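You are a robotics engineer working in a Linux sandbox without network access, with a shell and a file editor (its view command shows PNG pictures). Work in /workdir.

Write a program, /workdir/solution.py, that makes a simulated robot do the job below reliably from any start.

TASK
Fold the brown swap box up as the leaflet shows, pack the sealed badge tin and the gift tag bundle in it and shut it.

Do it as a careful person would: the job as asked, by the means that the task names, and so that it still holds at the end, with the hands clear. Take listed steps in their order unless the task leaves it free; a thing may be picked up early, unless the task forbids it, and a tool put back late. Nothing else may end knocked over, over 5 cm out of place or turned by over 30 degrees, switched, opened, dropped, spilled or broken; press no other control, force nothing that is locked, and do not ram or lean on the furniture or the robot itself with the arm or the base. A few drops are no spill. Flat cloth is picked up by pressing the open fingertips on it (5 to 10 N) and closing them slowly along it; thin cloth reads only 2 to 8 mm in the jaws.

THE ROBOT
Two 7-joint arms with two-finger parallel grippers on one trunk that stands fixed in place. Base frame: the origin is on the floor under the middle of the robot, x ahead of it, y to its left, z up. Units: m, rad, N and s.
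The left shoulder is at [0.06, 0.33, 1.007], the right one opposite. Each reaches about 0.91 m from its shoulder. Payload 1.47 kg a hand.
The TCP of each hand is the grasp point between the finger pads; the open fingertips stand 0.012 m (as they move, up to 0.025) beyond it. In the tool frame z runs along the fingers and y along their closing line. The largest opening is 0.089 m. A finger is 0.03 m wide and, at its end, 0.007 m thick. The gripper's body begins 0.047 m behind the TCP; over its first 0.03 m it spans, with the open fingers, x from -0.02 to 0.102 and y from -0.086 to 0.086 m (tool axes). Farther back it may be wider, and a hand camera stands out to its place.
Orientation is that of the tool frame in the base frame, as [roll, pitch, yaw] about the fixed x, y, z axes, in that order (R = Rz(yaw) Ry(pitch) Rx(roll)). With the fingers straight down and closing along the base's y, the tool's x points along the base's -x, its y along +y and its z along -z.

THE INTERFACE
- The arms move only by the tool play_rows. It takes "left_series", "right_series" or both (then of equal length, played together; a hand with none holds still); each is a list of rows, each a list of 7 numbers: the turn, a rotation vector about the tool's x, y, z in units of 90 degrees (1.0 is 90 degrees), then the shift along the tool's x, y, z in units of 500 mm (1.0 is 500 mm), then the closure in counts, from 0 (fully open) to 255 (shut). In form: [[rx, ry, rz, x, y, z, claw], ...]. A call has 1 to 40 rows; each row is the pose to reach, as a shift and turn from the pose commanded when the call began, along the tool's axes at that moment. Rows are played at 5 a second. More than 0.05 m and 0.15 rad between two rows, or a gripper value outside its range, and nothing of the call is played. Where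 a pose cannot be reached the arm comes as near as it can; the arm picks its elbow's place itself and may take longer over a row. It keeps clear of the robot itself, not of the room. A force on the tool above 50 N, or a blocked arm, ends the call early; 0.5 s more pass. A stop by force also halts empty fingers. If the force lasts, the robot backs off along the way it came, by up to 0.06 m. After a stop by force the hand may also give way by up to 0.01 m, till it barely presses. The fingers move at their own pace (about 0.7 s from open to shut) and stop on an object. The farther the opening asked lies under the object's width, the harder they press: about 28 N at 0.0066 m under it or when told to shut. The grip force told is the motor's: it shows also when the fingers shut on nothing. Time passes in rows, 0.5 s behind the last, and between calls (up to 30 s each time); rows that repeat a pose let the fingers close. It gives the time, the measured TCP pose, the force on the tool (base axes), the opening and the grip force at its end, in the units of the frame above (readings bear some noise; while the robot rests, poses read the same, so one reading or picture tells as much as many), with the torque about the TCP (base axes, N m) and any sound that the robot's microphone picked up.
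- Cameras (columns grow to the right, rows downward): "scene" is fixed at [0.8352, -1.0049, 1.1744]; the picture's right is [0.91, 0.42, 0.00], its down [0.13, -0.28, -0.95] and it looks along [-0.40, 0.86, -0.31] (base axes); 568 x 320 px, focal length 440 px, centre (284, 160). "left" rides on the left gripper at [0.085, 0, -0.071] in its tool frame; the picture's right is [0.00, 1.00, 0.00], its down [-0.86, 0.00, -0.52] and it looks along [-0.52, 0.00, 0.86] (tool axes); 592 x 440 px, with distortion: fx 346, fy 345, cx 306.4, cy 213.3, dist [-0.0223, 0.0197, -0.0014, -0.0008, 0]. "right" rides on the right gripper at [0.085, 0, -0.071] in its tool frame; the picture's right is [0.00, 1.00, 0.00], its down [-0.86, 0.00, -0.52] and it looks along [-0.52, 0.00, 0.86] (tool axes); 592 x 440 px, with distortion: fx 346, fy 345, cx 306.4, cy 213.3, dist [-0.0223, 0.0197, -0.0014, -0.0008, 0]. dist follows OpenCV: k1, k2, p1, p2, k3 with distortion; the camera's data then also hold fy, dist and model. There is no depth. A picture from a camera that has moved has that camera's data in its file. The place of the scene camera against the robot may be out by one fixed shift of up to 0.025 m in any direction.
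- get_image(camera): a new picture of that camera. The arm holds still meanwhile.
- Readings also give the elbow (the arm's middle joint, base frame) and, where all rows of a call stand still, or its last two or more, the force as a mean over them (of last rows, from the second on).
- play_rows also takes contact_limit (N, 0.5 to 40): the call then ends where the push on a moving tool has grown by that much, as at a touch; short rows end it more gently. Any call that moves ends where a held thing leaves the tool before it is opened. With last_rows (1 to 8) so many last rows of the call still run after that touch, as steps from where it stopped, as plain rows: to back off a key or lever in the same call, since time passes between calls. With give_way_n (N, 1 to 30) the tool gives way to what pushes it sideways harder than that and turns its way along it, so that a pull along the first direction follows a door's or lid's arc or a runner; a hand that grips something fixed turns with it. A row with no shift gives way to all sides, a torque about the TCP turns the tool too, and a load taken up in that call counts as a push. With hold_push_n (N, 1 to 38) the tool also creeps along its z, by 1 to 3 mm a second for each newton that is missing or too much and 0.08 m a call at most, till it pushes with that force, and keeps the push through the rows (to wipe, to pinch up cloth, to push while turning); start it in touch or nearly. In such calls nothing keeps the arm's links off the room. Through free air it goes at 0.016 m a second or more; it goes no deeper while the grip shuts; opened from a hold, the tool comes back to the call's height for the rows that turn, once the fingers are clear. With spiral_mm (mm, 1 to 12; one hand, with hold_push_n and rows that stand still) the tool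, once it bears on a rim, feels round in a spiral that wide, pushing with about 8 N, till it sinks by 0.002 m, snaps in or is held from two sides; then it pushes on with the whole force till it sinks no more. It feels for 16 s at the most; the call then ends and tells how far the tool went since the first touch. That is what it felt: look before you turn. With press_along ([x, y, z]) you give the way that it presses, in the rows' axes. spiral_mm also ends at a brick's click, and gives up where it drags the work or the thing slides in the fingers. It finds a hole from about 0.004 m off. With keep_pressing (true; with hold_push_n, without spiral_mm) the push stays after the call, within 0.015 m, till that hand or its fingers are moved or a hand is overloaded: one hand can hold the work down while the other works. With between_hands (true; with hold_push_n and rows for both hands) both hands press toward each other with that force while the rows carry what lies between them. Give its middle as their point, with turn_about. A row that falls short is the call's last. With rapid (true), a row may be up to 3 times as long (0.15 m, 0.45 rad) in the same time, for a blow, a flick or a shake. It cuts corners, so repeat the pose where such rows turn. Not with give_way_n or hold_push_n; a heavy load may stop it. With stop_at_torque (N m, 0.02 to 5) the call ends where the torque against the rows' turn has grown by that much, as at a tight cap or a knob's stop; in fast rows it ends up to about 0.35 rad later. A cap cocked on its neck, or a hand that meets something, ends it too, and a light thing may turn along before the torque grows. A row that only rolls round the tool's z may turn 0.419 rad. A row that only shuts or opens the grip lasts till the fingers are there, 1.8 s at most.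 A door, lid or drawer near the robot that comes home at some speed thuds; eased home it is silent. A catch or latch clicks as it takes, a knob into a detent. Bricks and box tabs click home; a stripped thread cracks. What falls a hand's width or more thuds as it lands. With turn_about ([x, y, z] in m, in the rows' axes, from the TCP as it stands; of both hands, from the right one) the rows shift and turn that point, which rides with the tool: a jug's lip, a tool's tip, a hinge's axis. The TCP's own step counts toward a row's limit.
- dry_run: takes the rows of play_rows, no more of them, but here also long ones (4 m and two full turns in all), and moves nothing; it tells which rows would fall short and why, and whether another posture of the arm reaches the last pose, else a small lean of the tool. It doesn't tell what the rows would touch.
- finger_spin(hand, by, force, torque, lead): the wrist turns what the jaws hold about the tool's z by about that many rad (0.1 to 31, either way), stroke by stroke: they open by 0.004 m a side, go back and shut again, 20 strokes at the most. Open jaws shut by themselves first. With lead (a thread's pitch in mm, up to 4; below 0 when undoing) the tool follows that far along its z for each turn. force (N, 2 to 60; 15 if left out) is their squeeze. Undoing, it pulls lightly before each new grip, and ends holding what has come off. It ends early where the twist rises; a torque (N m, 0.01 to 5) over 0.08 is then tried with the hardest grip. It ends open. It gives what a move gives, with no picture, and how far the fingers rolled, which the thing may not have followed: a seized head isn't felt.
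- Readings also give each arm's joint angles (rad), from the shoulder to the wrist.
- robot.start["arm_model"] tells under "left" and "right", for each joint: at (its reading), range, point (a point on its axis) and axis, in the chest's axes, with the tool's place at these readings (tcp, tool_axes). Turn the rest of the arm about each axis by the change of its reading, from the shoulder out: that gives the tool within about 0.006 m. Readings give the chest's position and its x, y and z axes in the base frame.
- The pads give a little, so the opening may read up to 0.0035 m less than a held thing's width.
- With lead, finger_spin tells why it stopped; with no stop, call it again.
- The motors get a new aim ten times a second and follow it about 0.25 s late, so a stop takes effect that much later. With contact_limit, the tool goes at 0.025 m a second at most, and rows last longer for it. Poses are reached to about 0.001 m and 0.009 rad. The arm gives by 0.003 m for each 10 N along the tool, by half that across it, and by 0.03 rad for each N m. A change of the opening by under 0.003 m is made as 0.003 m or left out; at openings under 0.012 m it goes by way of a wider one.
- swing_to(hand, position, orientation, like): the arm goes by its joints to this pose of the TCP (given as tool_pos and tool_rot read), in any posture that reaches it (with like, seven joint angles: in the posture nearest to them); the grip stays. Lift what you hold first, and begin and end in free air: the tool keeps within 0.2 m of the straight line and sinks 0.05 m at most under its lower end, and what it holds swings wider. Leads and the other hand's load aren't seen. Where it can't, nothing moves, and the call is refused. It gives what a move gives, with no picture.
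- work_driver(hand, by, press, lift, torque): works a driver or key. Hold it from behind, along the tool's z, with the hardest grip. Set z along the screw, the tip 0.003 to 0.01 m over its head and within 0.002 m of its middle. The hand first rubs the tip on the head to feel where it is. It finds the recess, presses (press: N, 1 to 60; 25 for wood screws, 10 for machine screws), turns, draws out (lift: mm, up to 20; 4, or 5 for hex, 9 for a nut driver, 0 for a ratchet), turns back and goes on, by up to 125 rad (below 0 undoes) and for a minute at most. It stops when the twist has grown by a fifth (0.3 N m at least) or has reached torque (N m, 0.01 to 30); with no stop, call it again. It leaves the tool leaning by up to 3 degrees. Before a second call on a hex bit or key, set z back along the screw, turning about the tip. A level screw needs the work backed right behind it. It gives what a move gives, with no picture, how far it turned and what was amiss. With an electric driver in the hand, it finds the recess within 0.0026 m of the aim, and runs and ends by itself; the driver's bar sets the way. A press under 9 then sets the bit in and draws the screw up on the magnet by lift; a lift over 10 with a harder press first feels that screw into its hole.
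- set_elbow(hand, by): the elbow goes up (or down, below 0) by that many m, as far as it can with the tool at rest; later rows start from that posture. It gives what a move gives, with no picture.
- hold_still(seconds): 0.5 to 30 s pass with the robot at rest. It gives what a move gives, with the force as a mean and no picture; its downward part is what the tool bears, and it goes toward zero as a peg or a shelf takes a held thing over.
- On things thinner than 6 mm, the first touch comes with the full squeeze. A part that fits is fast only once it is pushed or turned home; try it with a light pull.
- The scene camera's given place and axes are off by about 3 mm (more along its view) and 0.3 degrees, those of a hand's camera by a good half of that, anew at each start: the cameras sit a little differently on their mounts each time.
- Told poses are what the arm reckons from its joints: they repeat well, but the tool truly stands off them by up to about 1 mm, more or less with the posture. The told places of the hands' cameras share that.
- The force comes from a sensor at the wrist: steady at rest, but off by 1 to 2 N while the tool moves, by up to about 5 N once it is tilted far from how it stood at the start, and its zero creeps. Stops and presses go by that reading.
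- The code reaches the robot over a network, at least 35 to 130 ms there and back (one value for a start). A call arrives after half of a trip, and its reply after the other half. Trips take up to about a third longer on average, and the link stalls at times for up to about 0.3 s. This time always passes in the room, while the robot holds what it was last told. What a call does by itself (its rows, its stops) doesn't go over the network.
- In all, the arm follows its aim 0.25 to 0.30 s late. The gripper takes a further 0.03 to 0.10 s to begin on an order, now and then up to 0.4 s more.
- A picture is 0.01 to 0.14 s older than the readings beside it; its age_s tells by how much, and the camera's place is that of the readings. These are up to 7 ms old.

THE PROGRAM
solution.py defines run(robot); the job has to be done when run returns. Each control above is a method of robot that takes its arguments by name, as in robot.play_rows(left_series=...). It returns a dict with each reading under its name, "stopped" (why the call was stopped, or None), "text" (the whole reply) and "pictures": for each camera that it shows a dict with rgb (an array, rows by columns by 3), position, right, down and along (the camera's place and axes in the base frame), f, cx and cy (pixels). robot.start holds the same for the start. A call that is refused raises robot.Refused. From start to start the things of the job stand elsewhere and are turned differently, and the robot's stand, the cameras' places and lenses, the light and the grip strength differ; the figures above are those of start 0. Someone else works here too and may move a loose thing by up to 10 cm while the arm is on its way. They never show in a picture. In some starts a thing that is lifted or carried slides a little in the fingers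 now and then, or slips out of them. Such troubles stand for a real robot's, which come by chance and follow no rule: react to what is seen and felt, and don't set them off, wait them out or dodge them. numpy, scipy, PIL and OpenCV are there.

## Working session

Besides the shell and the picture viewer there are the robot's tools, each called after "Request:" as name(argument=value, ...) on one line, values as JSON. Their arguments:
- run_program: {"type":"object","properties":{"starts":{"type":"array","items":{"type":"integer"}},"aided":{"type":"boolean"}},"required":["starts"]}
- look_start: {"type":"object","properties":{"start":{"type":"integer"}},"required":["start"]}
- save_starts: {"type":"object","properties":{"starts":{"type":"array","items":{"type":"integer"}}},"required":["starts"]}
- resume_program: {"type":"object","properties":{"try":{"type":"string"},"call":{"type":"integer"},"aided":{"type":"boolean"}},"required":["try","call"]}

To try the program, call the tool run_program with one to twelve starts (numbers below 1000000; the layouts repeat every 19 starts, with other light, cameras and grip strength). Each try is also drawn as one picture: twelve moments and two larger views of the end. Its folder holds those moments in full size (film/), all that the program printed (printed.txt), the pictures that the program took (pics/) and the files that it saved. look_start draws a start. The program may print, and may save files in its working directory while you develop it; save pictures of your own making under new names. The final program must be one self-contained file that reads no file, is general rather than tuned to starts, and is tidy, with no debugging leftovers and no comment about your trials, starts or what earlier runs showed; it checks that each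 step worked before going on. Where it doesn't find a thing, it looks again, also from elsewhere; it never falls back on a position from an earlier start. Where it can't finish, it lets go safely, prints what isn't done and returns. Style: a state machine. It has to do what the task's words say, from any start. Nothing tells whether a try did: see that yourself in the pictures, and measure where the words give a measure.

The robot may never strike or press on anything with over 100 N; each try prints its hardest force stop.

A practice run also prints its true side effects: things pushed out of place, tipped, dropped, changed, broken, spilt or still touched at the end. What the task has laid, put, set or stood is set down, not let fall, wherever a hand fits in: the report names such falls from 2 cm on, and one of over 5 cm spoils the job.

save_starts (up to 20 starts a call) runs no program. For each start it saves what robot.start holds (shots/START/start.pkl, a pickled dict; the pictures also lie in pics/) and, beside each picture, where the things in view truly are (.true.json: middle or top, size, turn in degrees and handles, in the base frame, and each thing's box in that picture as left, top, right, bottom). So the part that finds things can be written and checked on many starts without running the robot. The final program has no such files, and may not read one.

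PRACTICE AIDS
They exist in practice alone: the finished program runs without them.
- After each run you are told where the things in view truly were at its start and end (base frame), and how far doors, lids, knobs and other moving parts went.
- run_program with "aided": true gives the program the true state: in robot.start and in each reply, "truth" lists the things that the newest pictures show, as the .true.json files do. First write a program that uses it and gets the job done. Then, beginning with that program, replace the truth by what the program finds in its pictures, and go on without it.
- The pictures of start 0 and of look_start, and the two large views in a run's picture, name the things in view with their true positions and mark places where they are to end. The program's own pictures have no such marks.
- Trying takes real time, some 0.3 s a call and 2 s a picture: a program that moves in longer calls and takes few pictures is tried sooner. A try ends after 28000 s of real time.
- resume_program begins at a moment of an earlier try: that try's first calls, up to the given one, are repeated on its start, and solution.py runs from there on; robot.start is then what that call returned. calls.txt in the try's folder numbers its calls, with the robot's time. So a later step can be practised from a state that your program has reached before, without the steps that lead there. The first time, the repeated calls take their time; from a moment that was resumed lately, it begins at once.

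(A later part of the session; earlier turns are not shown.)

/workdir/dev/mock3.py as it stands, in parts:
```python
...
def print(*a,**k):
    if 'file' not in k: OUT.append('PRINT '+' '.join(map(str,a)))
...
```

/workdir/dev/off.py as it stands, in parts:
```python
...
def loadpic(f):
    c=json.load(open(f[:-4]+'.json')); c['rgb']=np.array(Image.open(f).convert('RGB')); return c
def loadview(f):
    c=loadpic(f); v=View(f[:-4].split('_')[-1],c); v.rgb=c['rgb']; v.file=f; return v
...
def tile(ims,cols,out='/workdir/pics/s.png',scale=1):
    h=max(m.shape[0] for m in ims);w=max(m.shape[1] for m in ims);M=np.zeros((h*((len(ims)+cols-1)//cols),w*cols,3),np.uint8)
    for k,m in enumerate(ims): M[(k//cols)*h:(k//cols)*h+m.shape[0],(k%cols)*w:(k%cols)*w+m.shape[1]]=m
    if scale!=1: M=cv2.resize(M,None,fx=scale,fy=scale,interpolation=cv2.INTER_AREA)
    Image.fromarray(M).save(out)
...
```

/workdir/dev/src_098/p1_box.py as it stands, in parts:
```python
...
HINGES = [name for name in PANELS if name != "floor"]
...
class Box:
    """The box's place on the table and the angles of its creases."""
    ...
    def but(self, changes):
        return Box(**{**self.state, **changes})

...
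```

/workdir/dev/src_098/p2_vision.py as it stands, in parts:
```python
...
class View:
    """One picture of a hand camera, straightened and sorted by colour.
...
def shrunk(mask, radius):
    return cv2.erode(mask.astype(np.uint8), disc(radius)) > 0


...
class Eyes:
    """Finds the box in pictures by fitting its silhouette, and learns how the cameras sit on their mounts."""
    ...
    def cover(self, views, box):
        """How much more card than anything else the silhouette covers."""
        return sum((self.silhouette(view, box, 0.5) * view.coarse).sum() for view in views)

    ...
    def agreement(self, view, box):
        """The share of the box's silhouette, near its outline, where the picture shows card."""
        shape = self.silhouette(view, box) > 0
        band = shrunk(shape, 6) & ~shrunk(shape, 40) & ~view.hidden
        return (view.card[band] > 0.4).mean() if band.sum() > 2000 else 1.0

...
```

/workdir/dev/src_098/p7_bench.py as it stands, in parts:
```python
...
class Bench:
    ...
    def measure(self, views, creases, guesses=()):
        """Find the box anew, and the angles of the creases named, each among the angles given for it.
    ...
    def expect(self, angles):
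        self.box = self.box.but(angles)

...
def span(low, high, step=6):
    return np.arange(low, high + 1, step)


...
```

View /workdir/pics/a.png

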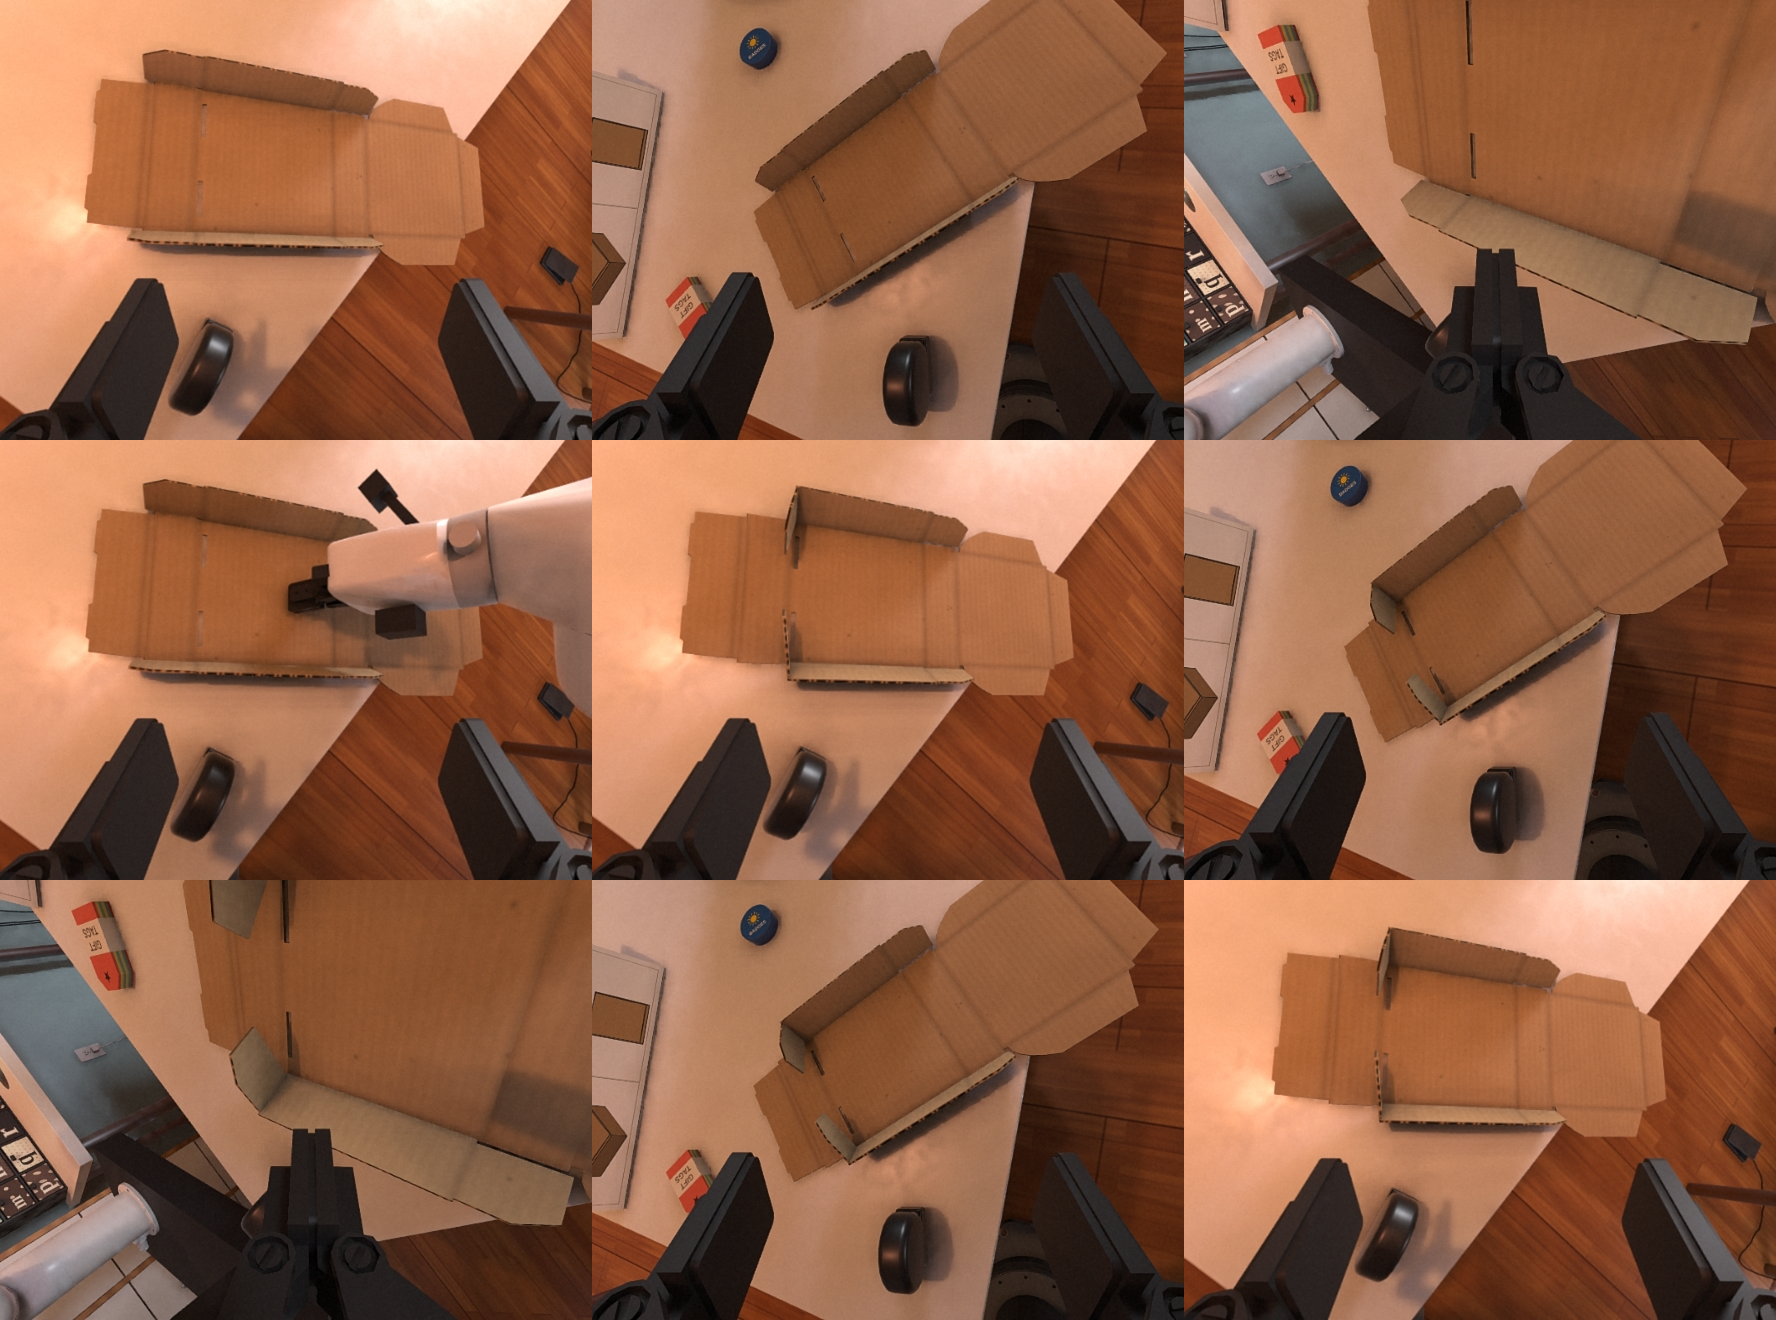

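```bash
cd /workdir/dev; cat v.py | head -40; cat > c120.py <<'P'
import sys,json,glob,numpy as np,cv2
sys.path.insert(0,'/workdir'); 
import importlib.util
src=''.join(open(f).read() for f in sorted(glob.glob('src/p*.py')))
S=type(sys)('S'); exec(compile(src,'S','exec'),S.__dict__)
from PIL import Image
def load(p):
    d=json.load(open(p[:-4]+'.json')); d['rgb']=np.array(Image.open(p).convert('RGB')); return d
if __name__=='__main__':
    d='/workdir/runs/099_start120/pics/'
    tints={}; V={}
    for p in sorted(glob.glob(d+'*.png')):
        n=p.split('/')[-1][:-4]
        if n.startswith('000'): continue
        h=n.split('_')[1]
        t=tuple(np.median(tints[h],0)) if h in tints else None
        v=S.View(h,load(p),t); tints.setdefault(h,[]).append(v.tint); V[n]=v
    print({h:np.round(t,2).tolist()[:12] for h,t in tints.items()})
    names=['203_left','206_right','210_right']
    rows=[]
    for n in names:
        v=V[n]; red,yel=-np.diff(v.log)[...,0]-v.tint[0],-np.diff(v.log)[...,1]-v.tint[1]
        rows.append(np.hstack([np.clip(v.card,0,1)*255,np.clip(yel/0.6+0.33,0,1)*255,np.clip(red/0.6+0.5,0,1)*255]))
    Image.fromarray(np.vstack(rows).astype(np.uint8)).save('/workdir/pics/a.png')
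P
python3 c120.py; sed -n 134,168p src/p4_arm.py
```

```text
exec(open('off.py').read())
# v.py RUN call1 call2 ... : tile the pictures of get_image calls
ims=[]
for a in sys.argv[1:]:
    if not a.isdigit(): run=a; continue
    ims.append(loadpic(picat(run,int(a)))['rgb'])
tile(ims,3 if len(ims)>4 else 2,scale=0.6 if len(ims)>4 else 0.75)
{'left': [[0.3100000023841858, 0.20999999344348907], [0.33000001311302185, 0.2199999988079071], [0.33000001311302185, 0.20999999344348907], [0.33000001311302185, 0.23000000417232513], [0.30000001192092896, 0.17000000178813934], [0.3199999928474426, 0.2199999988079071], [0.33000001311302185, 0.2199999988079071], [0.3499999940395355, 0.23999999463558197], [0.3400000035762787, 0.25999999046325684], [0.3400000035762787, 0.27000001072883606], [0.36000001430511475, 0.25999999046325684], [0.36000001430511475, 0.27000001072883606]], 'right': [[0.2800000011920929, 0.1599999964237213], [0.27000001072883606, 0.15000000596046448], [0.2800000011920929, 0.15000000596046448], [0.28999999165534973, 0.17000000178813934], [0.2800000011920929, 0.15000000596046448], [0.27000001072883606, 0.15000000596046448], [0.2800000011920929, 0.1599999964237213], [0.2800000011920929, 0.1599999964237213], [0.2800000011920929, 0.1599999964237213], [0.28999999165534973, 0.18000000715255737], [0.27000001072883606, 0.1599999964237213], [0.30000001192092896, 0.20999999344348907]]}
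class Rig:
    """Moves the hands through poses of the base frame and keeps their last readings."""

    def __init__(self, robot):
        self.robot = robot
        self.reply = robot.start
        self.clicks = 0
        self.tints = {}
        self.aim = {hand: self.pose(hand) for hand in HANDS}

    def pose(self, hand):
        R = Rotation.from_euler("xyz", self.reply[hand + "_tool_rot"]).as_matrix()
        return Pose(np.array(self.reply[hand + "_tool_pos"]), R, self.reply[hand + "_width"] * 1000)

    def force(self, hand):
        return np.array(self.reply[hand + "_wrist_force"])

    def sync(self, hand):
        self.aim[hand] = self.pose(hand)._replace(width=self.aim[hand].width)

    def call(self, control, **arguments):
        try:
            reply = getattr(self.robot, control)(**arguments)
        except self.robot.Refused as refusal:
            raise OutOfReach(f"{control} was refused: {refusal}") from None
        self.clicks += sum(line.count("click") for line in reply["text"].splitlines() if "heard" in line)
        return reply

    def view(self, hand):
        view = View(hand, self.call("get_image", camera=hand)["pictures"][hand], self.tints.get(hand))
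        self.tints.setdefault(hand, view.tint)
        view.hide(arm_balls(other(hand), [self.pose(other(hand))])[0])
        return view

    def sweep(self, hand, a, b):
```

View /workdir/pics/a.png

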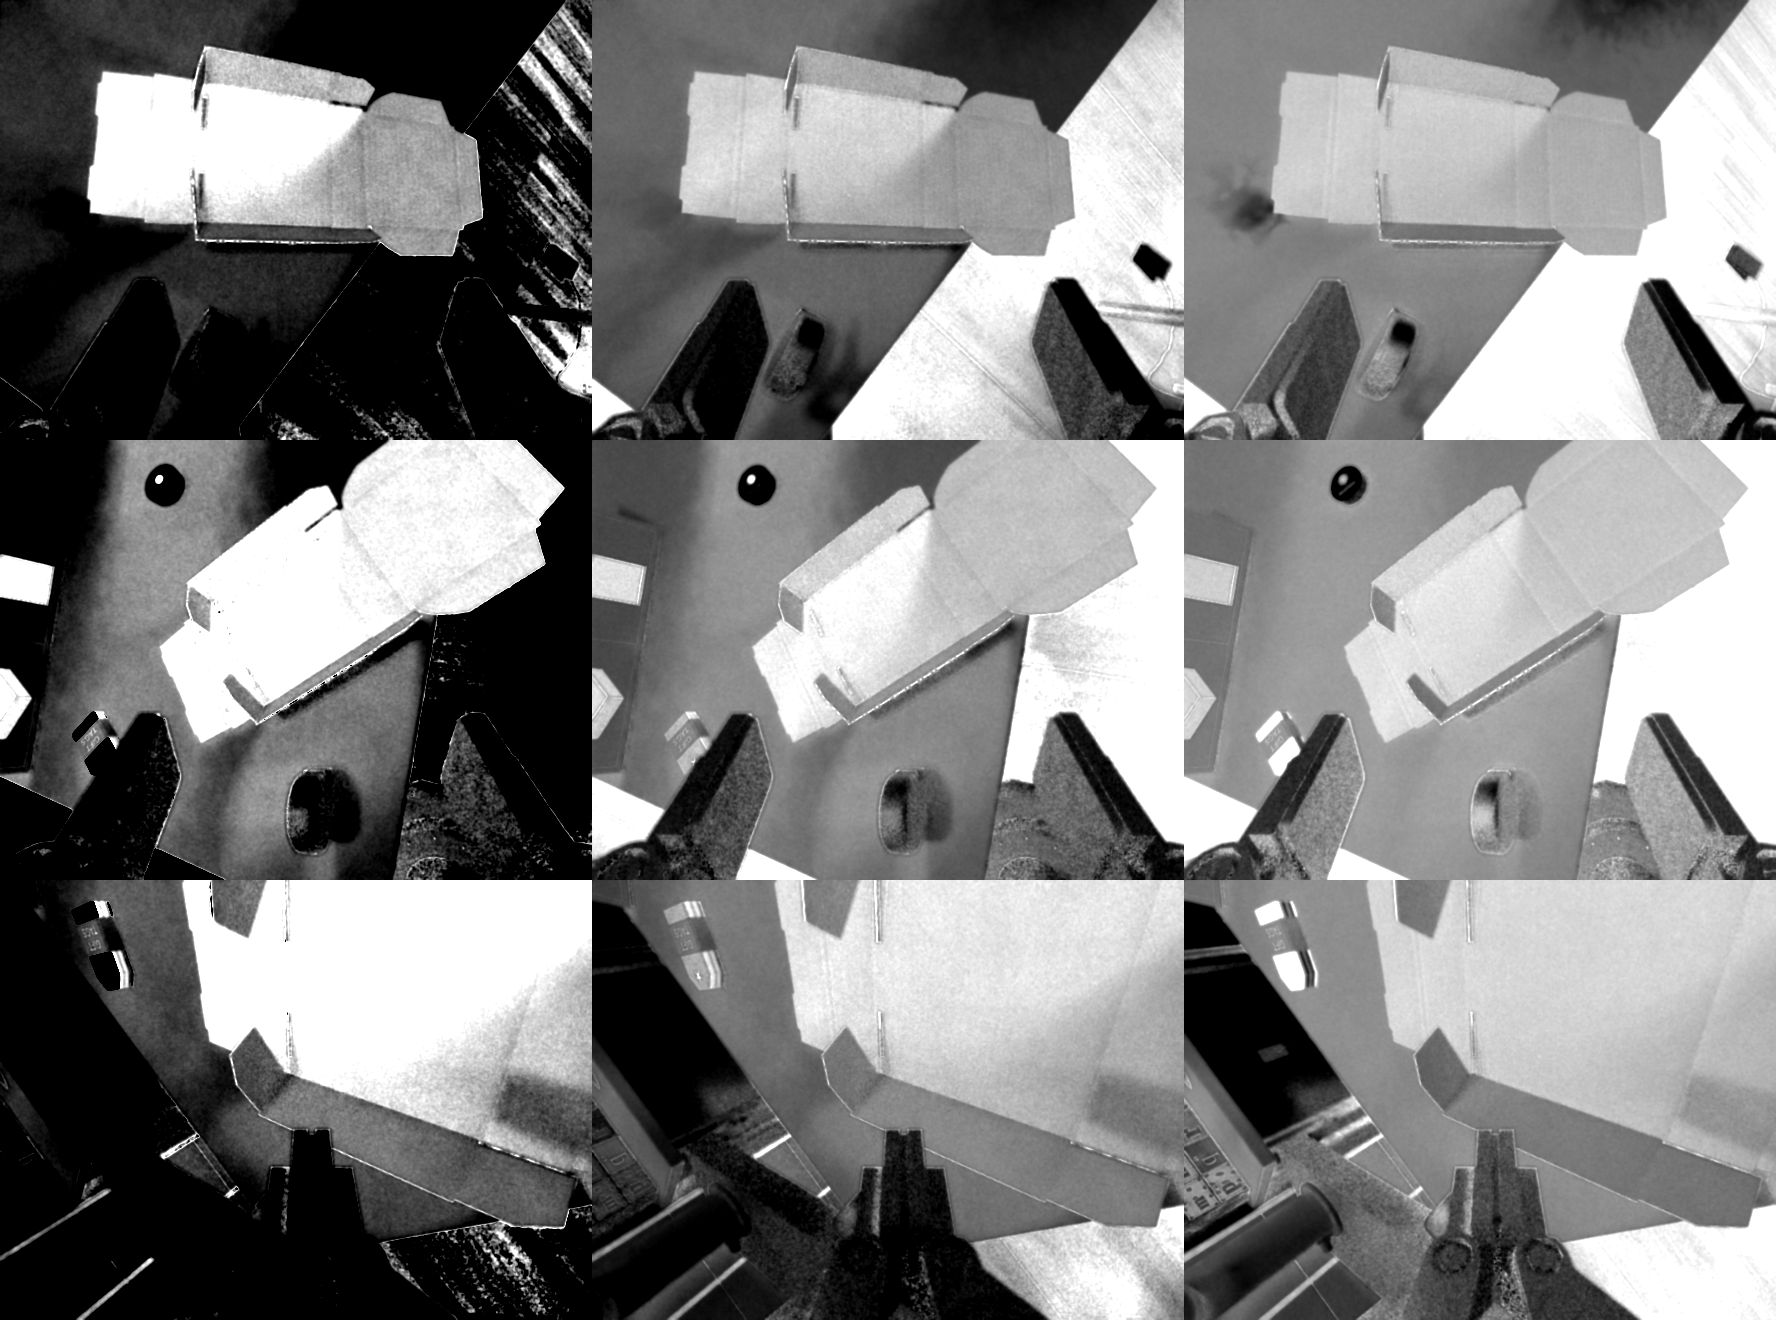

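```bash
cd /workdir/dev; ls; cat off.py; ls ../runs | sed 's/_start.*//' | uniq -c | tail -40 | tr '\n' ' '; ls ../shots | wc -l; nproc; free -g; df -h /workdir | tail -1
```

```text
b.sh
base.py
build.sh
c120.py
debug.py
ds.pkl
e1.py
e10.py
e11.py
e12.py
e13.py
e14.py
e15.py
e16.py
e17.py
e18.py
e19.py
e2.py
e20.py
e21.py
e22.py
e23.py
e24.py
e25.py
e26.py
e27.py
e28.py
e29.py
e3.py
e30.py
e31.py
e32.py
e33.py
e34.py
e35.py
e36.py
e37.py
e38.py
e39.py
e4.py
e40.py
e41.py
e42.py
e43.py
e44.py
e5.py
e6.py
e7.py
e8.py
e9.py
ed.py
fin.py
kin.py
lab.py
last.sh
lay.py
lin
log.txt
mem.py
mk.sh
mkds.py
mock.py
mock2.py
mock3.py
ms.py
mv3.py
off.py
r24.pkl
rep.py
show.py
sk.py
src
src_068
src_072
src_078
src_079
src_083
src_085
src_090
src_094
src_097
src_098
t1.py
t10.py
t11.py
t12.py
t13.py
t14.py
t15.py
t16.py
t17.py
t18.py
t19.py
t2.py
t20.py
t21.py
t22.py
t23.py
t24.py
t25.py
t26.py
t27.py
t28.py
t3.py
t30.py
t31.py
t32.py
t33.py
t4.py
t40.py
t41.py
t42.py
t43.py
t44.py
t45.py
t5.py
t6.py
t7.py
t8.py
t9.py
v.py
vis.py
x1.py
x2.py
x3.py
x50.py
x90.py
x92.py
x98.py
import sys,glob,json,time,pickle
from PIL import Image
SRC='/workdir/dev/src/'
exec(''.join(open(f).read() for f in sorted(glob.glob(SRC+'p*.py'))))
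NAME={'left side':'side-','right side':'side+','left front ear':'front ear-','right front ear':'front ear+','left back ear':'back ear-','right back ear':'back ear+','front wall':'front','wall top':'rim','inner wall':'inner','back wall':'back','lid':'lid','left lid wing':'wing-','right lid wing':'wing+','lid flap':'flap'}
def loadpic(f):
    c=json.load(open(f[:-4]+'.json')); c['rgb']=np.array(Image.open(f).convert('RGB')); return c
def loadview(f):
    c=loadpic(f); v=View(f[:-4].split('_')[-1],c); v.rgb=c['rgb']; v.file=f; return v
def runpics(run,start=False):
    d=sorted(glob.glob(f'/workdir/runs/{run}'))[-1]
    return [f for f in sorted(glob.glob(d+'/pics/*.png')) if 'scene' not in f and (start or '000_' not in f)]
def truebox(T):
    b=T['brown swap box']; c=np.array(b['centre']); a=np.radians(b['yaw'])
    loc={'left side':(-76.5,0),'right side':(76.5,0),'front wall':(0,-76.5),'back wall':(0,76.5)}
    A=[(0,0)];B=[c[:2]]
    for n,l in loc.items():
        if 'brown swap box '+n in T: A.append(l);B.append(T['brown swap box '+n]['pivot'][:2])
    A=np.array(A)/1000;B=np.array(B); ma=A.mean(0);mb=B.mean(0)
    if len(A)>=4:
        a0=A-ma;b0=B-mb; a2=np.arctan2((a0[:,0]*b0[:,1]-a0[:,1]*b0[:,0]).sum(),(a0*b0).sum()); a+=0.5*((a2-a+np.pi)%(2*np.pi)-np.pi)
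    o=mb-turn(Z,np.degrees(a))[:2,:2]@ma
    return Box(o[0],o[1],np.degrees(a),**{v:T['brown swap box '+k]['now'] for k,v in NAME.items() if 'brown swap box '+k in T})
def overlay(eyes,v,box,reach=3,z=2):
    im=np.clip(np.exp(v.log)-4,0,255).astype(np.uint8); im[v.hidden]=im[v.hidden]//2+np.array([0,0,70],np.uint8)
    im=cv2.resize(im,None,fx=z,fy=z,interpolation=cv2.INTER_CUBIC)
    i,n,o=eyes.edges(v,box,reach); p=eyes.pixels(v,box.cloud())[i]
    for a,b in zip(p,o): cv2.circle(im,tuple(np.round((a+0.5)*z-0.5).astype(int).tolist()),1,(0,255,0) if abs(b)<1.5 else (255,0,0),-1)
    return im
def tile(ims,cols,out='/workdir/pics/s.png',scale=1):
    h=max(m.shape[0] for m in ims);w=max(m.shape[1] for m in ims);M=np.zeros((h*((len(ims)+cols-1)//cols),w*cols,3),np.uint8)
    for k,m in enumerate(ims): M[(k//cols)*h:(k//cols)*h+m.shape[0],(k%cols)*w:(k%cols)*w+m.shape[1]]=m
    if scale!=1: M=cv2.resize(M,None,fx=scale,fy=scale,interpolation=cv2.INTER_AREA)
    Image.fromarray(M).save(out)
def mapimg(room,box=None,z=3):
    im=np.zeros(room.table.shape+(3,),np.uint8); im[room.table]=90
    h=room.height; c=cv2.applyColorMap(np.clip(h/0.4*255,0,255).astype(np.uint8),cv2.COLORMAP_JET)[...,::-1]; im[h>0]=c[h>0]
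    im=cv2.resize(im,None,fx=z,fy=z,interpolation=cv2.INTER_NEAREST)
    px=lambda P: np.round((((np.atleast_2d(P)-room.CORNER)/room.CELL+0.5)*z)[:,1::-1]).astype(np.int32)
    for b,col in (box or []):
        for c in b.folded(CORNERS): cv2.polylines(im,[px(b.to_base(c))],True,col,1)
    return im,px
def picat(run,call):
    d=sorted(glob.glob(f'/workdir/runs/{run}'))[-1]
    calls=[int(l.split()[0]) for l in open(d+'/calls.txt') if 'get_image' in l]
    fs=[f for f in sorted(glob.glob(d+'/pics/*.png'),key=lambda f:int(f.split('/')[-1].split('_')[0])) if 'scene' not in f and not f.split('/')[-1].startswith('000_')]
    return fs[calls.index(call)-(len(calls) if len(fs)<len(calls) else 0)]
      3 060       4 061       1 062       1 063       1 064       1 065       1 066       1 067       1 068       6 069       1 070       1 071       8 072       1 073       1 074       1 075       1 076       1 077       9 078       8 079       1 080       1 081       1 082       1 083       8 084       8 085       1 086       1 087       1 088       1 089      10 090       1 091       1 092       1 093       1 094       6 095      10 096      10 097       8 098      10 099 19
2
               total        used        free      shared  buff/cache   available
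Mem:               3           0           3           0           0           3
Swap:              0           0           0
/dev/vda        252G  3.8G   78G   5% /
```

```bash
cd /workdir/dev; cat src/p3_room.py; cat fin.py
```

```text
# ---------------------------------------------------------------- the table and what stands on it

Kind = namedtuple("Kind", "colour_height width length fill")
KINDS = {"tags": Kind(16, 48, 80, 0.87), "tin": Kind(13, 54, 54, 0.72)}
DOUBTFUL = 12


class Thing(namedtuple("Thing", "kind origin yaw misfit", defaults=[0])):
    """The tin or the tags. Its frame stands under its middle, with x across its width.

    misfit tells by how many mm what was seen of it differs from its size and shape; it is infinite
    while the thing is missing from this place.
    """

    @property
    def axes(self):
        return turn(Z, self.yaw)

    @property
    def balls(self):
        spec = KINDS[self.kind]
        half = self.axes[:, 1] * (spec.length - spec.width) / 2000
        return np.c_[self.origin + np.outer([-1, 0, 1], half) + 0.004 * Z, np.full(3, spec.width / 2000 + 0.003)]

    @property
    def berth(self):
        """The room that a hand needs beside it: the farther off it lies, the lower the hand has to lean."""
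        reach = min(norm((self.origin - shoulder)[:2]) for shoulder in SHOULDER.values())
        return np.interp(reach, [0.76, 0.82, 0.86], [0, 0.08, 0.22])

    def gap(self, points):
        """How far the nearest of these points is from it, seen from above."""
        return (norm((points[..., None, :] - self.balls[:, :3])[..., :2]) - self.balls[:, 3]).min((-1, -2))


def sightings(eyes, view, kind, floor_z):
    """The patches in a picture that have a thing's colour and about its size."""
    spec = KINDS[kind]
    top = floor_z + spec.colour_height / 1000
    for mask in view.patches(kind):
        blobs, _ = ndimage.label(grown(mask, 1))
        found = []
        for label, region in enumerate(ndimage.find_objects(blobs), 1):
            rows, columns = np.nonzero(mask[region] & (blobs[region] == label))
            if len(rows) >= 20:
                pixels = np.c_[columns + region[1].start, rows + region[0].start]
                found.append(eyes.mounted(view).on_plane(pixels, top)[:, :2] * 1000)
        # The band round the tags cuts their colour in two, so pairs of patches are tried as well.
        for patches in [*itertools.combinations(found, 1), *itertools.combinations(found, 2)]:
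            if norm(patches[0][0] - patches[-1][0]) > 2 * spec.length:
                continue
            points = np.vstack(patches).astype(np.float32)
            middle, sides, angle = cv2.minAreaRect(points)
            origin = np.array([middle[0] / 1000, middle[1] / 1000, floor_z])
            distance = norm(origin - view.eye) * 1000
            misfit = abs(min(sides) - spec.width) + abs(max(sides) - spec.length)
            covered = len(points) * (distance / view.focal[0]) ** 2 / (spec.width * spec.length)
            if misfit < 20 and covered > 0.25 and distance < 1100:
                fill = cv2.contourArea(cv2.convexHull(points)) / (sides[0] * sides[1])
                yield Thing(kind, origin, angle + 90 * (sides[0] > sides[1]), misfit + 100 * max(0, spec.fill - fill))


def spot_thing(eyes, views, kind, floor_z=TABLE_Z):
    """The tin or the tags, where most pictures show it; None if none does."""
    seen = []
    for view in views:
        thing = min(sightings(eyes, view, kind, floor_z), key=lambda t: t.misfit, default=None)
        if thing:
            seen.append((thing, thing.misfit + 40 * norm(thing.origin - view.eye)))

    def doubt(entry):
        return entry[1] - 10 * sum(norm(entry[0].origin - thing.origin) < 0.02 for thing, _ in seen)

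    return min(seen, key=doubt)[0] if seen else None


def surer(known, seen):
    """A thing that is only partly seen, about where it was known to be, is taken not to have moved."""
    doubtful = known and seen.misfit > max(DOUBTFUL, known.misfit)
    return known if doubtful and norm(seen.origin - known.origin) < 0.028 else seen


def depth_inside(mask):
    """How many cells inside a mask each cell lies; below zero outside it."""
    return ndimage.distance_transform_edt(mask) - ndimage.distance_transform_edt(~mask)


class Room:
    """Where the table is bare, and how far any point is from what stands on it."""

    CELL = 0.008
    CORNER = np.array([0.1, -1.0, TABLE_Z])
    SIZE = (130, 210, 50)

    def __init__(self, eyes, views, box, things):
        cells = self.CORNER + np.indices((*self.SIZE[:2], 1))[:, :, :, 0].transpose(1, 2, 0) * self.CELL
        table = floor = np.zeros(self.SIZE[:2], bool)
        ahead = cells[..., 0] > 0.2
        clear = []
        for view in views:
            bare, wood = self.bare_pixels(eyes, view, box)
            table = table | eyes.seen(view, bare, cells) & ahead
            floor = floor | eyes.seen(view, wood, cells)
            clear.append(bare | wood)
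        for thing in things:
            table |= norm((cells - thing.origin)[..., :2]) < KINDS[thing.kind].length / 2000 + 0.015
        hull = cv2.convexHull(np.argwhere(table)[:, ::-1].astype(np.int32))
        self.table = cv2.fillConvexPoly(np.zeros(table.shape, np.uint8), hull, 1) > 0
        standing = ~table & ~grown(floor, 1) & ahead & (self.table | (cells[..., 0] > 0.5))
        standing = grown(shrunk(standing, 1), 1)
        column = cells[standing][:, None] + Z * self.CELL * np.arange(self.SIZE[2])[:, None]
        empty = np.any([eyes.seen(view, mask, column) for view, mask in zip(views, clear)], axis=0)
        layers = np.zeros(table.shape)
        layers[standing] = (np.cumsum(empty, axis=1) < 2).sum(1)
        layers = ndimage.grey_closing(layers, footprint=disc(5))
        solid = np.arange(self.SIZE[2]) < layers[..., None]
        self.distance = depth_inside(~solid) * self.CELL
        self.inset = depth_inside(self.table) * self.CELL

    @staticmethod
    def bare_pixels(eyes, view, box):
        """The even table top that joins on to the blank, with the blank; and the wooden floor."""
        slope = np.hypot(*np.gradient(view.light))
        even = view.pale & (slope < max(0.018, 3.5 * np.median(slope[view.pale])))
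        blank = grown(eyes.silhouette(view, box), 2) & ~view.hidden
        parts, _ = ndimage.label(shrunk(even, 5))
        contact = np.bincount(parts[grown(blank, 12)], minlength=1)
        joined = np.isin(parts, np.nonzero(contact[1:] > 0.15 * contact[1:].sum())[0] + 1)
        return grown(joined, 7) | blank, grown(shrunk(grown(view.rusty, 1), 6), 6)

    def swell(self, by):
        """Take all that stands on the table to be larger than it looked."""
        self.distance -= by

    def lookup(self, field, points):
        index = ((points - self.CORNER) / self.CELL)[..., :field.ndim]
        return ndimage.map_coordinates(field, np.moveaxis(index, -1, 0), order=1, mode="nearest")

    def clearance(self, points):
        return self.lookup(self.distance, points) + np.maximum(0, points[..., 2] - TABLE_Z - self.SIZE[2] * self.CELL)

    def on_table(self, points):
        """How far inside the table's edge points lie."""
        return self.lookup(self.inset, points)
# fin.py RUN : per start, the last picture that shows both things and the last picture of all
import sys; exec(open('/workdir/dev/off.py').read())
ims=[]
for d in sorted(glob.glob(f'/workdir/runs/{sys.argv[1]}_start*'),key=lambda d:int(d.split('start')[1])):
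    if len(sys.argv)>2 and d.split('start')[1] not in sys.argv[2:]: continue
    fs=runpics(d.split('/')[-1]); both=None
    for f in fs[::-1][2:14]:
        try: v=loadview(f)
        except Trouble: continue
        if v.red.sum()>600 and v.blue.sum()>300: both=f; break
    for f in (both or fs[-5],fs[-1]):
        im=np.array(Image.open(f).convert('RGB'))[10:370,90:530]; im=np.clip(im*(200/np.percentile(im,95)),0,255).astype(np.uint8)
        im=cv2.resize(im,None,fx=0.55,fy=0.55,interpolation=cv2.INTER_AREA)
        cv2.putText(im,d.split('start')[1]+' '+f.split('/')[-1][:-4],(3,14),0,0.45,(0,255,0),1); ims.append(im)
while len(ims)%6: ims.append(0*ims[0])
Image.fromarray(np.vstack([np.hstack(ims[i:i+6]) for i in range(0,len(ims),6)])).save('/workdir/pics/s.png')
```

```bash
cd /workdir/dev; python3 fin.py 099 114 115 116 117 118 119 121 122 123; cat ms.py; echo ------; cat mkds.py; ls -la ds.pkl; for d in ../runs/*/; do [ -f $d/measures.jsonl ] && echo "$(basename $d) $(wc -l < $d/measures.jsonl)"; done | awk '$2>20' | tr '\n' ';'
```

```text
# offline access to the measure() calls of a run
exec(open('/workdir/dev/off.py').read())
def measures(run):
    d=sorted(glob.glob(f'/workdir/runs/{run}*'))[-1]; M=[json.loads(l) for l in open(d+'/measures.jsonl')]
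    fs=[f for f in sorted(glob.glob(d+'/pics/*.png'),key=lambda f:int(f.split('/')[-1].split('_')[0])) if 'scene' not in f and not f.split('/')[-1].startswith('000_')]
    base=json.load(open(d+'/first.json'))['pics'] if glob.glob(d+'/first.json') else 0
    n=max(v[0] for m in M for v in m['views'])
    for m in M: m['files']=[fs[v[0]-1-base] for v in m['views']]
    return M
def setup(m):
    e=Eyes(); e.error={h:np.array(v) for h,v in m['error'].items()}
    V=[loadview(f) for f in m['files']]
    for v,b in zip(V,m.get('arms',[])): v.hide(np.array(b))
    return e,V
if __name__=='__main__':
    M={m['call']:m for m in measures(sys.argv[1])}; ims=[]
    for c in sys.argv[2:]:
        m=M[int(c.rstrip('t'))]; e,V=setup(m); print(m['files'])
        for v in V: ims.append(overlay(e,v,Box(**m['truth' if c.endswith('t') else 'got']),z=1))
    tile(ims,min(3,len(ims)) if len(ims)!=4 else 2)
------
exec(open('off.py').read())
import os
DS=[]
for d in sorted(glob.glob('/workdir/runs/07[28]_*')):
    jobs=sorted((int(f.split('_')[-1][:-4]),f) for f in glob.glob(d+'/job_*.pkl'))
    jobs=[j for j in jobs if j[0]<760]
    J=[(c,pickle.load(open(f,'rb'))) for c,f in jobs]
    calls=[int(l.split()[0]) for l in open(d+'/calls.txt') if 'get_image' in l]
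    fs=[f for f in sorted(glob.glob(d+'/pics/*.png'),key=lambda f:int(f.split('/')[-1].split('_')[0])) if 'scene' not in f and not f.split('/')[-1].startswith('000_')]
    if len(fs)!=len(calls): print('skip',d,len(fs),len(calls)); continue
    for c,f in zip(calls,fs):
        a=[j for k,j in J if k<c]; b=[j for k,j in J if k>=c]
        if not b: continue
        a=a[-1] if a else b[0]; b=b[0]; t={}
        for k,n in (('tags','gift tag bundle'),('tin','sealed badge tin')):
            if n in a['T'] and n in b['T']:
                t[k]=(a['T'][n]['centre'],a['T'][n]['yaw'],b['T'][n]['centre'],b['T'][n]['yaw'])
        DS.append(dict(run=d.split('/')[-1],call=c,file=f,truth=t,error=b['error']))
pickle.dump(DS,open('ds.pkl','wb')); print(len(DS))
-rw-r--r-- 1 agent agent 442218 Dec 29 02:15 ds.pkl
059_start10 56;060_start10 33;061_start10 33;061_start16 26;061_start6 30;061_start8 33;069_start0 40;069_start10 46;069_start16 24;069_start2 43;069_start9 51;072_start10 39;072_start13 51;072_start16 46;072_start17 37;072_start2 43;072_start4 40;072_start6 36;072_start9 44;074_start2 24;078_start1 41;078_start11 43;078_start12 35;078_start14 41;078_start15 37;078_start18 36;078_start3 37;078_start5 38;078_start7 1290;079_start19 38;079_start21 42;079_start26 37;079_start27 35;079_start29 36;079_start30 39;079_start32 43;079_start33 37;084_start37 22;084_start38 35;084_start39 37;084_start42 39;084_start44 37;084_start54 47;084_start55 39;085_start37 37;085_start40 41;085_start41 39;085_start43 38;085_start45 36;085_start46 37;085_start47 39;085_start48 38;090_start23 40;090_start25 36;090_start28 39;090_start35 46;090_start36 38;090_start49 35;090_start50 37;090_start51 37;090_start52 38;090_start53 35;095_start25 37;095_start28 39;095_start35 43;095_start36 37;095_start40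 41;095_start42 38;098_start101 43;098_start108 47;098_start112 43;098_start80 42;098_start85 42;098_start92 45;098_start95 43;098_start97 41;
```

View /workdir/pics/s.png

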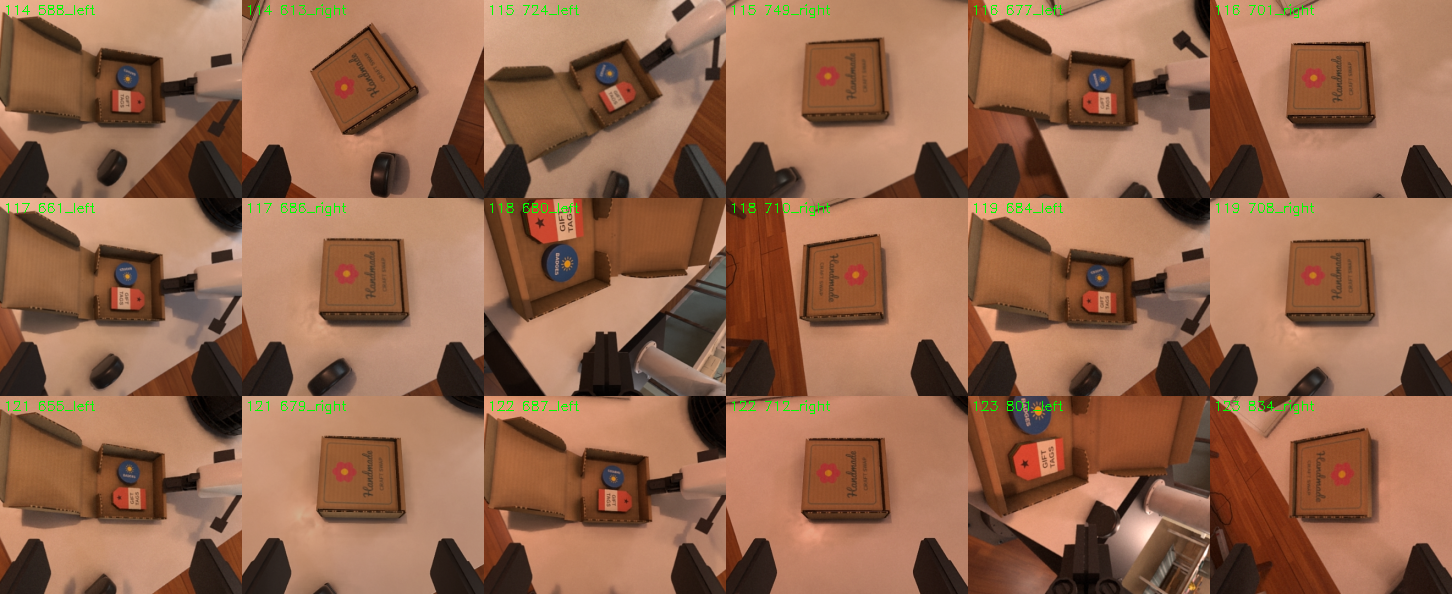

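```bash
cd /workdir/dev; cp -r src src_099; cat > r120.py <<'P'
exec(open('/workdir/dev/off.py').read())
d='/workdir/runs/099_start120/pics/'
T={h:View(h,loadpic(d+n+'.png')).tint for h,n in (('left','002_left'),('right','005_right'))}
def V(n):
    h=n.split('_')[1]; return View(h,loadpic(d+n+'.png'),T[h])
class B(Bench):
    def __init__(s): s.eyes=Eyes(); s.fixed={'rim'}
b=B(); b.box=Box(0.55,-0.172,178,**{'side-':68,'side+':68})
b.measure([V('169_left'),V('172_right')],{}); print({k:round(v,3) for k,v in b.box.state.items() if abs(v)>0.01})
before={n:b.box[n] for n in HINGES}
b.expect({'front ear-':80,'front ear+':80}); exp=b.box
vs=[V('203_left'),V('206_right')]
for n in ('front ear-','front ear+'):
    print(n,[round(b.eyes.cover(vs,exp.but({n:a}))-b.eyes.cover(vs,exp)) for a in span(0,90,10)])
old=Eyes.fit
def fit(s,*a):
    r=old(s,*a); print(' fit',round(r.match,3),round(s.cover(a[0],r.box)),{k:round(v) for k,v in r.box.state.items() if k in HINGES and abs(v)>3}); return r
Eyes.fit=fit
b.measure(vs,{n:span(0,90,10) for n in ('front ear-','front ear+')},[before])
b.box=exp; print('unscanned'); b.measure(vs,{})
print('agreement 210',b.eyes.agreement(V('210_right'),b.box))
P
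python3 r120.py
```

```text
{'x': np.float64(0.543), 'y': np.float64(-0.172), 'yaw': np.float64(176.609), 'z': 0.735, 'side-': np.float64(72.758), 'side+': np.float64(71.971)}
front ear- [75, 81, 82, 73, 72, 48, 27, 13, 0, -25]
front ear+ [-73, -18, -10, -8, -4, -3, -2, -1, 0, 0]
 fit 0.788 29783 {'side-': 68, 'front ear-': 41, 'side+': 72, 'front ear+': 80}
 fit 0.718 29669 {'side-': 68, 'side+': 77, 'front ear+': 10}
unscanned
 fit 0.89 29703 {'side-': 68, 'front ear-': 81, 'side+': 72, 'front ear+': 80}
agreement 210 0.5942360248447205
```

```bash
cd /workdir/dev; cat > f1.py <<'P'
exec(open('/workdir/dev/off.py').read())
def field(v,sig=14,mode=0):
    light=v.light; red,yellow=-np.diff(v.log)[...,0]-v.tint[0],-np.diff(v.log)[...,1]-v.tint[1]
    sm=cv2.GaussianBlur(v.log,(0,0),1.0)
    slope=np.max([np.hypot(*np.gradient(c)) for c in (sm[...,1],sm[...,0]-sm[...,2])],0)
    cand=(light>-0.6)&(yellow<0.2)&(np.abs(red)<0.2)
    even=cand&(slope<max(0.012,3*np.median(slope[cand])))
    parts,n=ndimage.label(shrunk(even,4))
    idx=np.arange(1,n+1)
    seed=(light>-0.15)&(yellow<0.05)
    share=ndimage.mean(seed,parts,idx); size=np.bincount(parts.ravel())[1:]
    tab=np.isin(parts,idx[(share>0.1)&(size>400)])
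    w=tab.astype(np.float32)
    def blur(a,s): return cv2.resize(cv2.GaussianBlur(cv2.resize(a,None,fx=0.25,fy=0.25,interpolation=cv2.INTER_AREA),(0,0),s/4),a.shape[::-1])
    W=blur(w,sig)+0.03*blur(w,4*sig)+0.002
    f=[(blur(w*c,sig)+0.03*blur(w*c,4*sig))/W for c in (red.astype(np.float32),yellow.astype(np.float32))]
    return tab,red-f[0],yellow-f[1],f
def card(red,yellow):
    rusty=np.clip((red-0.3*yellow-0.145)/0.06,0,1); return np.clip(yellow/0.26,0,1)*(1-rusty)
if __name__=='__main__':
    rows=[]
    for f in sys.argv[1:]:
        v=loadview('/workdir/runs/'+f); tab,r,y,F=field(v)
        g=lambda a: np.repeat((np.clip(a,0,1)*255).astype(np.uint8)[...,None],3,2)
        im=v.rgb.copy(); im[tab]=im[tab]//2+np.array([0,100,0],np.uint8)
        rows+= [im,g(v.card),g(card(r,y))]
    tile(rows,3,'/workdir/pics/a.png',0.8)
P
python3 f1.py 099_start120/pics/{203_left,206_right,210_right,005_right}.png
```

```text
(no output)
```

View /workdir/pics/a.png

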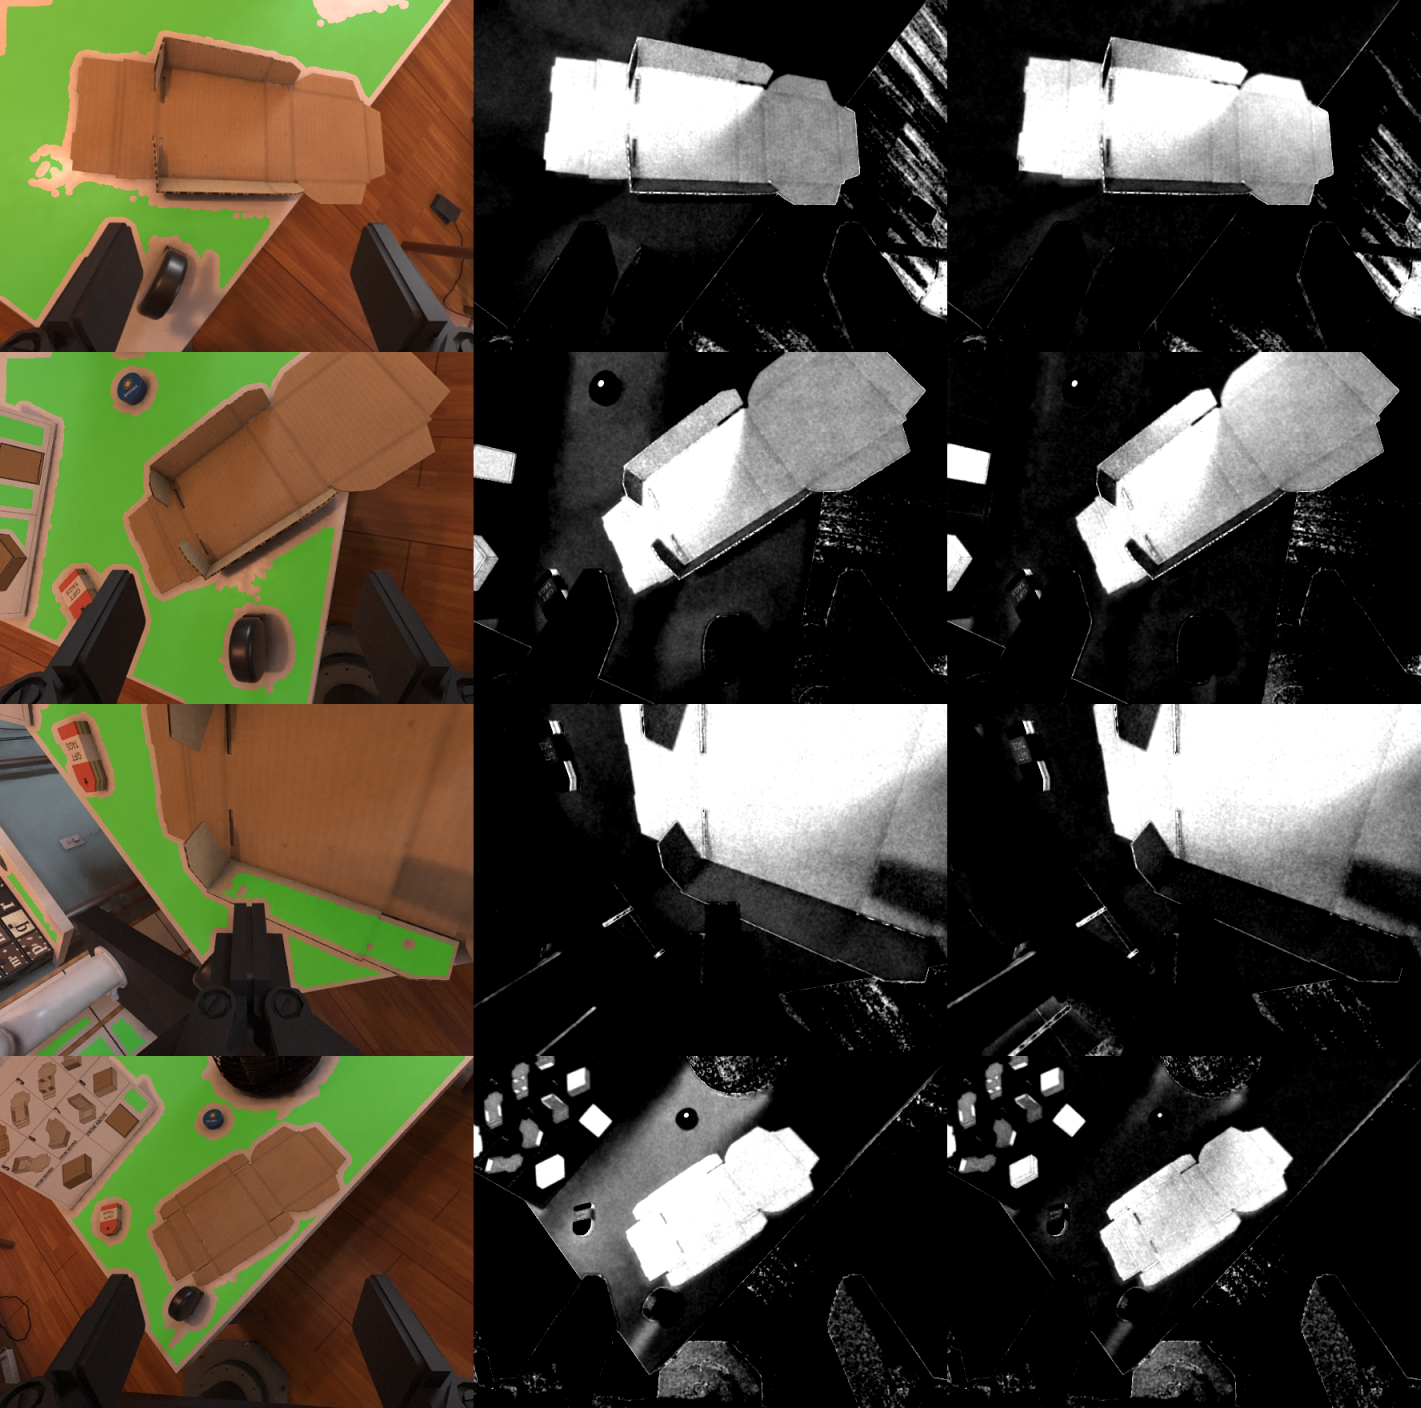

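```bash
cd /workdir/dev; cat > f2.py <<'P'
exec(open('/workdir/dev/f1.py').read().split("if __name__")[0])
seen={}
for d in sorted(glob.glob('/workdir/runs/0[789]*_start*')):
    s=int(d.split('start')[1]); fs=glob.glob(d+'/pics/005_right.png'); f0=glob.glob(d+'/pics/002_left.png')
    if s in seen or not fs or not f0: continue
    o=[]
    for f in (f0[0],fs[0]):
        v=loadview(f); tab,r,y,F=field(v); o.append(np.percentile(F[1][tab],97)-np.percentile(F[1][tab],3))
    seen[s]=o
print(len(seen)); print(' '.join(f'{s}:{o[0]:.2f}/{o[1]:.2f}' for s,o in sorted(seen.items(),key=lambda t:-sum(t[1]))))
P
python3 f2.py
```

```text
41
120:0.18/0.18 78:0.17/0.13 117:0.14/0.12 59:0.14/0.12 101:0.12/0.13 68:0.12/0.12 67:0.13/0.11 56:0.11/0.12 58:0.11/0.12 97:0.14/0.09 114:0.10/0.11 119:0.13/0.07 36:0.11/0.09 74:0.11/0.09 63:0.10/0.10 69:0.11/0.09 40:0.11/0.09 60:0.11/0.08 122:0.09/0.10 25:0.09/0.10 112:0.10/0.09 70:0.11/0.08 61:0.05/0.13 95:0.09/0.08 72:0.08/0.09 35:0.06/0.11 116:0.08/0.08 115:0.08/0.09 66:0.07/0.09 71:0.07/0.09 108:0.08/0.07 42:0.07/0.08 121:0.07/0.07 80:0.05/0.08 92:0.05/0.08 118:0.03/0.08 65:0.06/0.05 123:0.05/0.06 73:0.05/0.05 28:0.03/0.06 85:0.03/0.05
```

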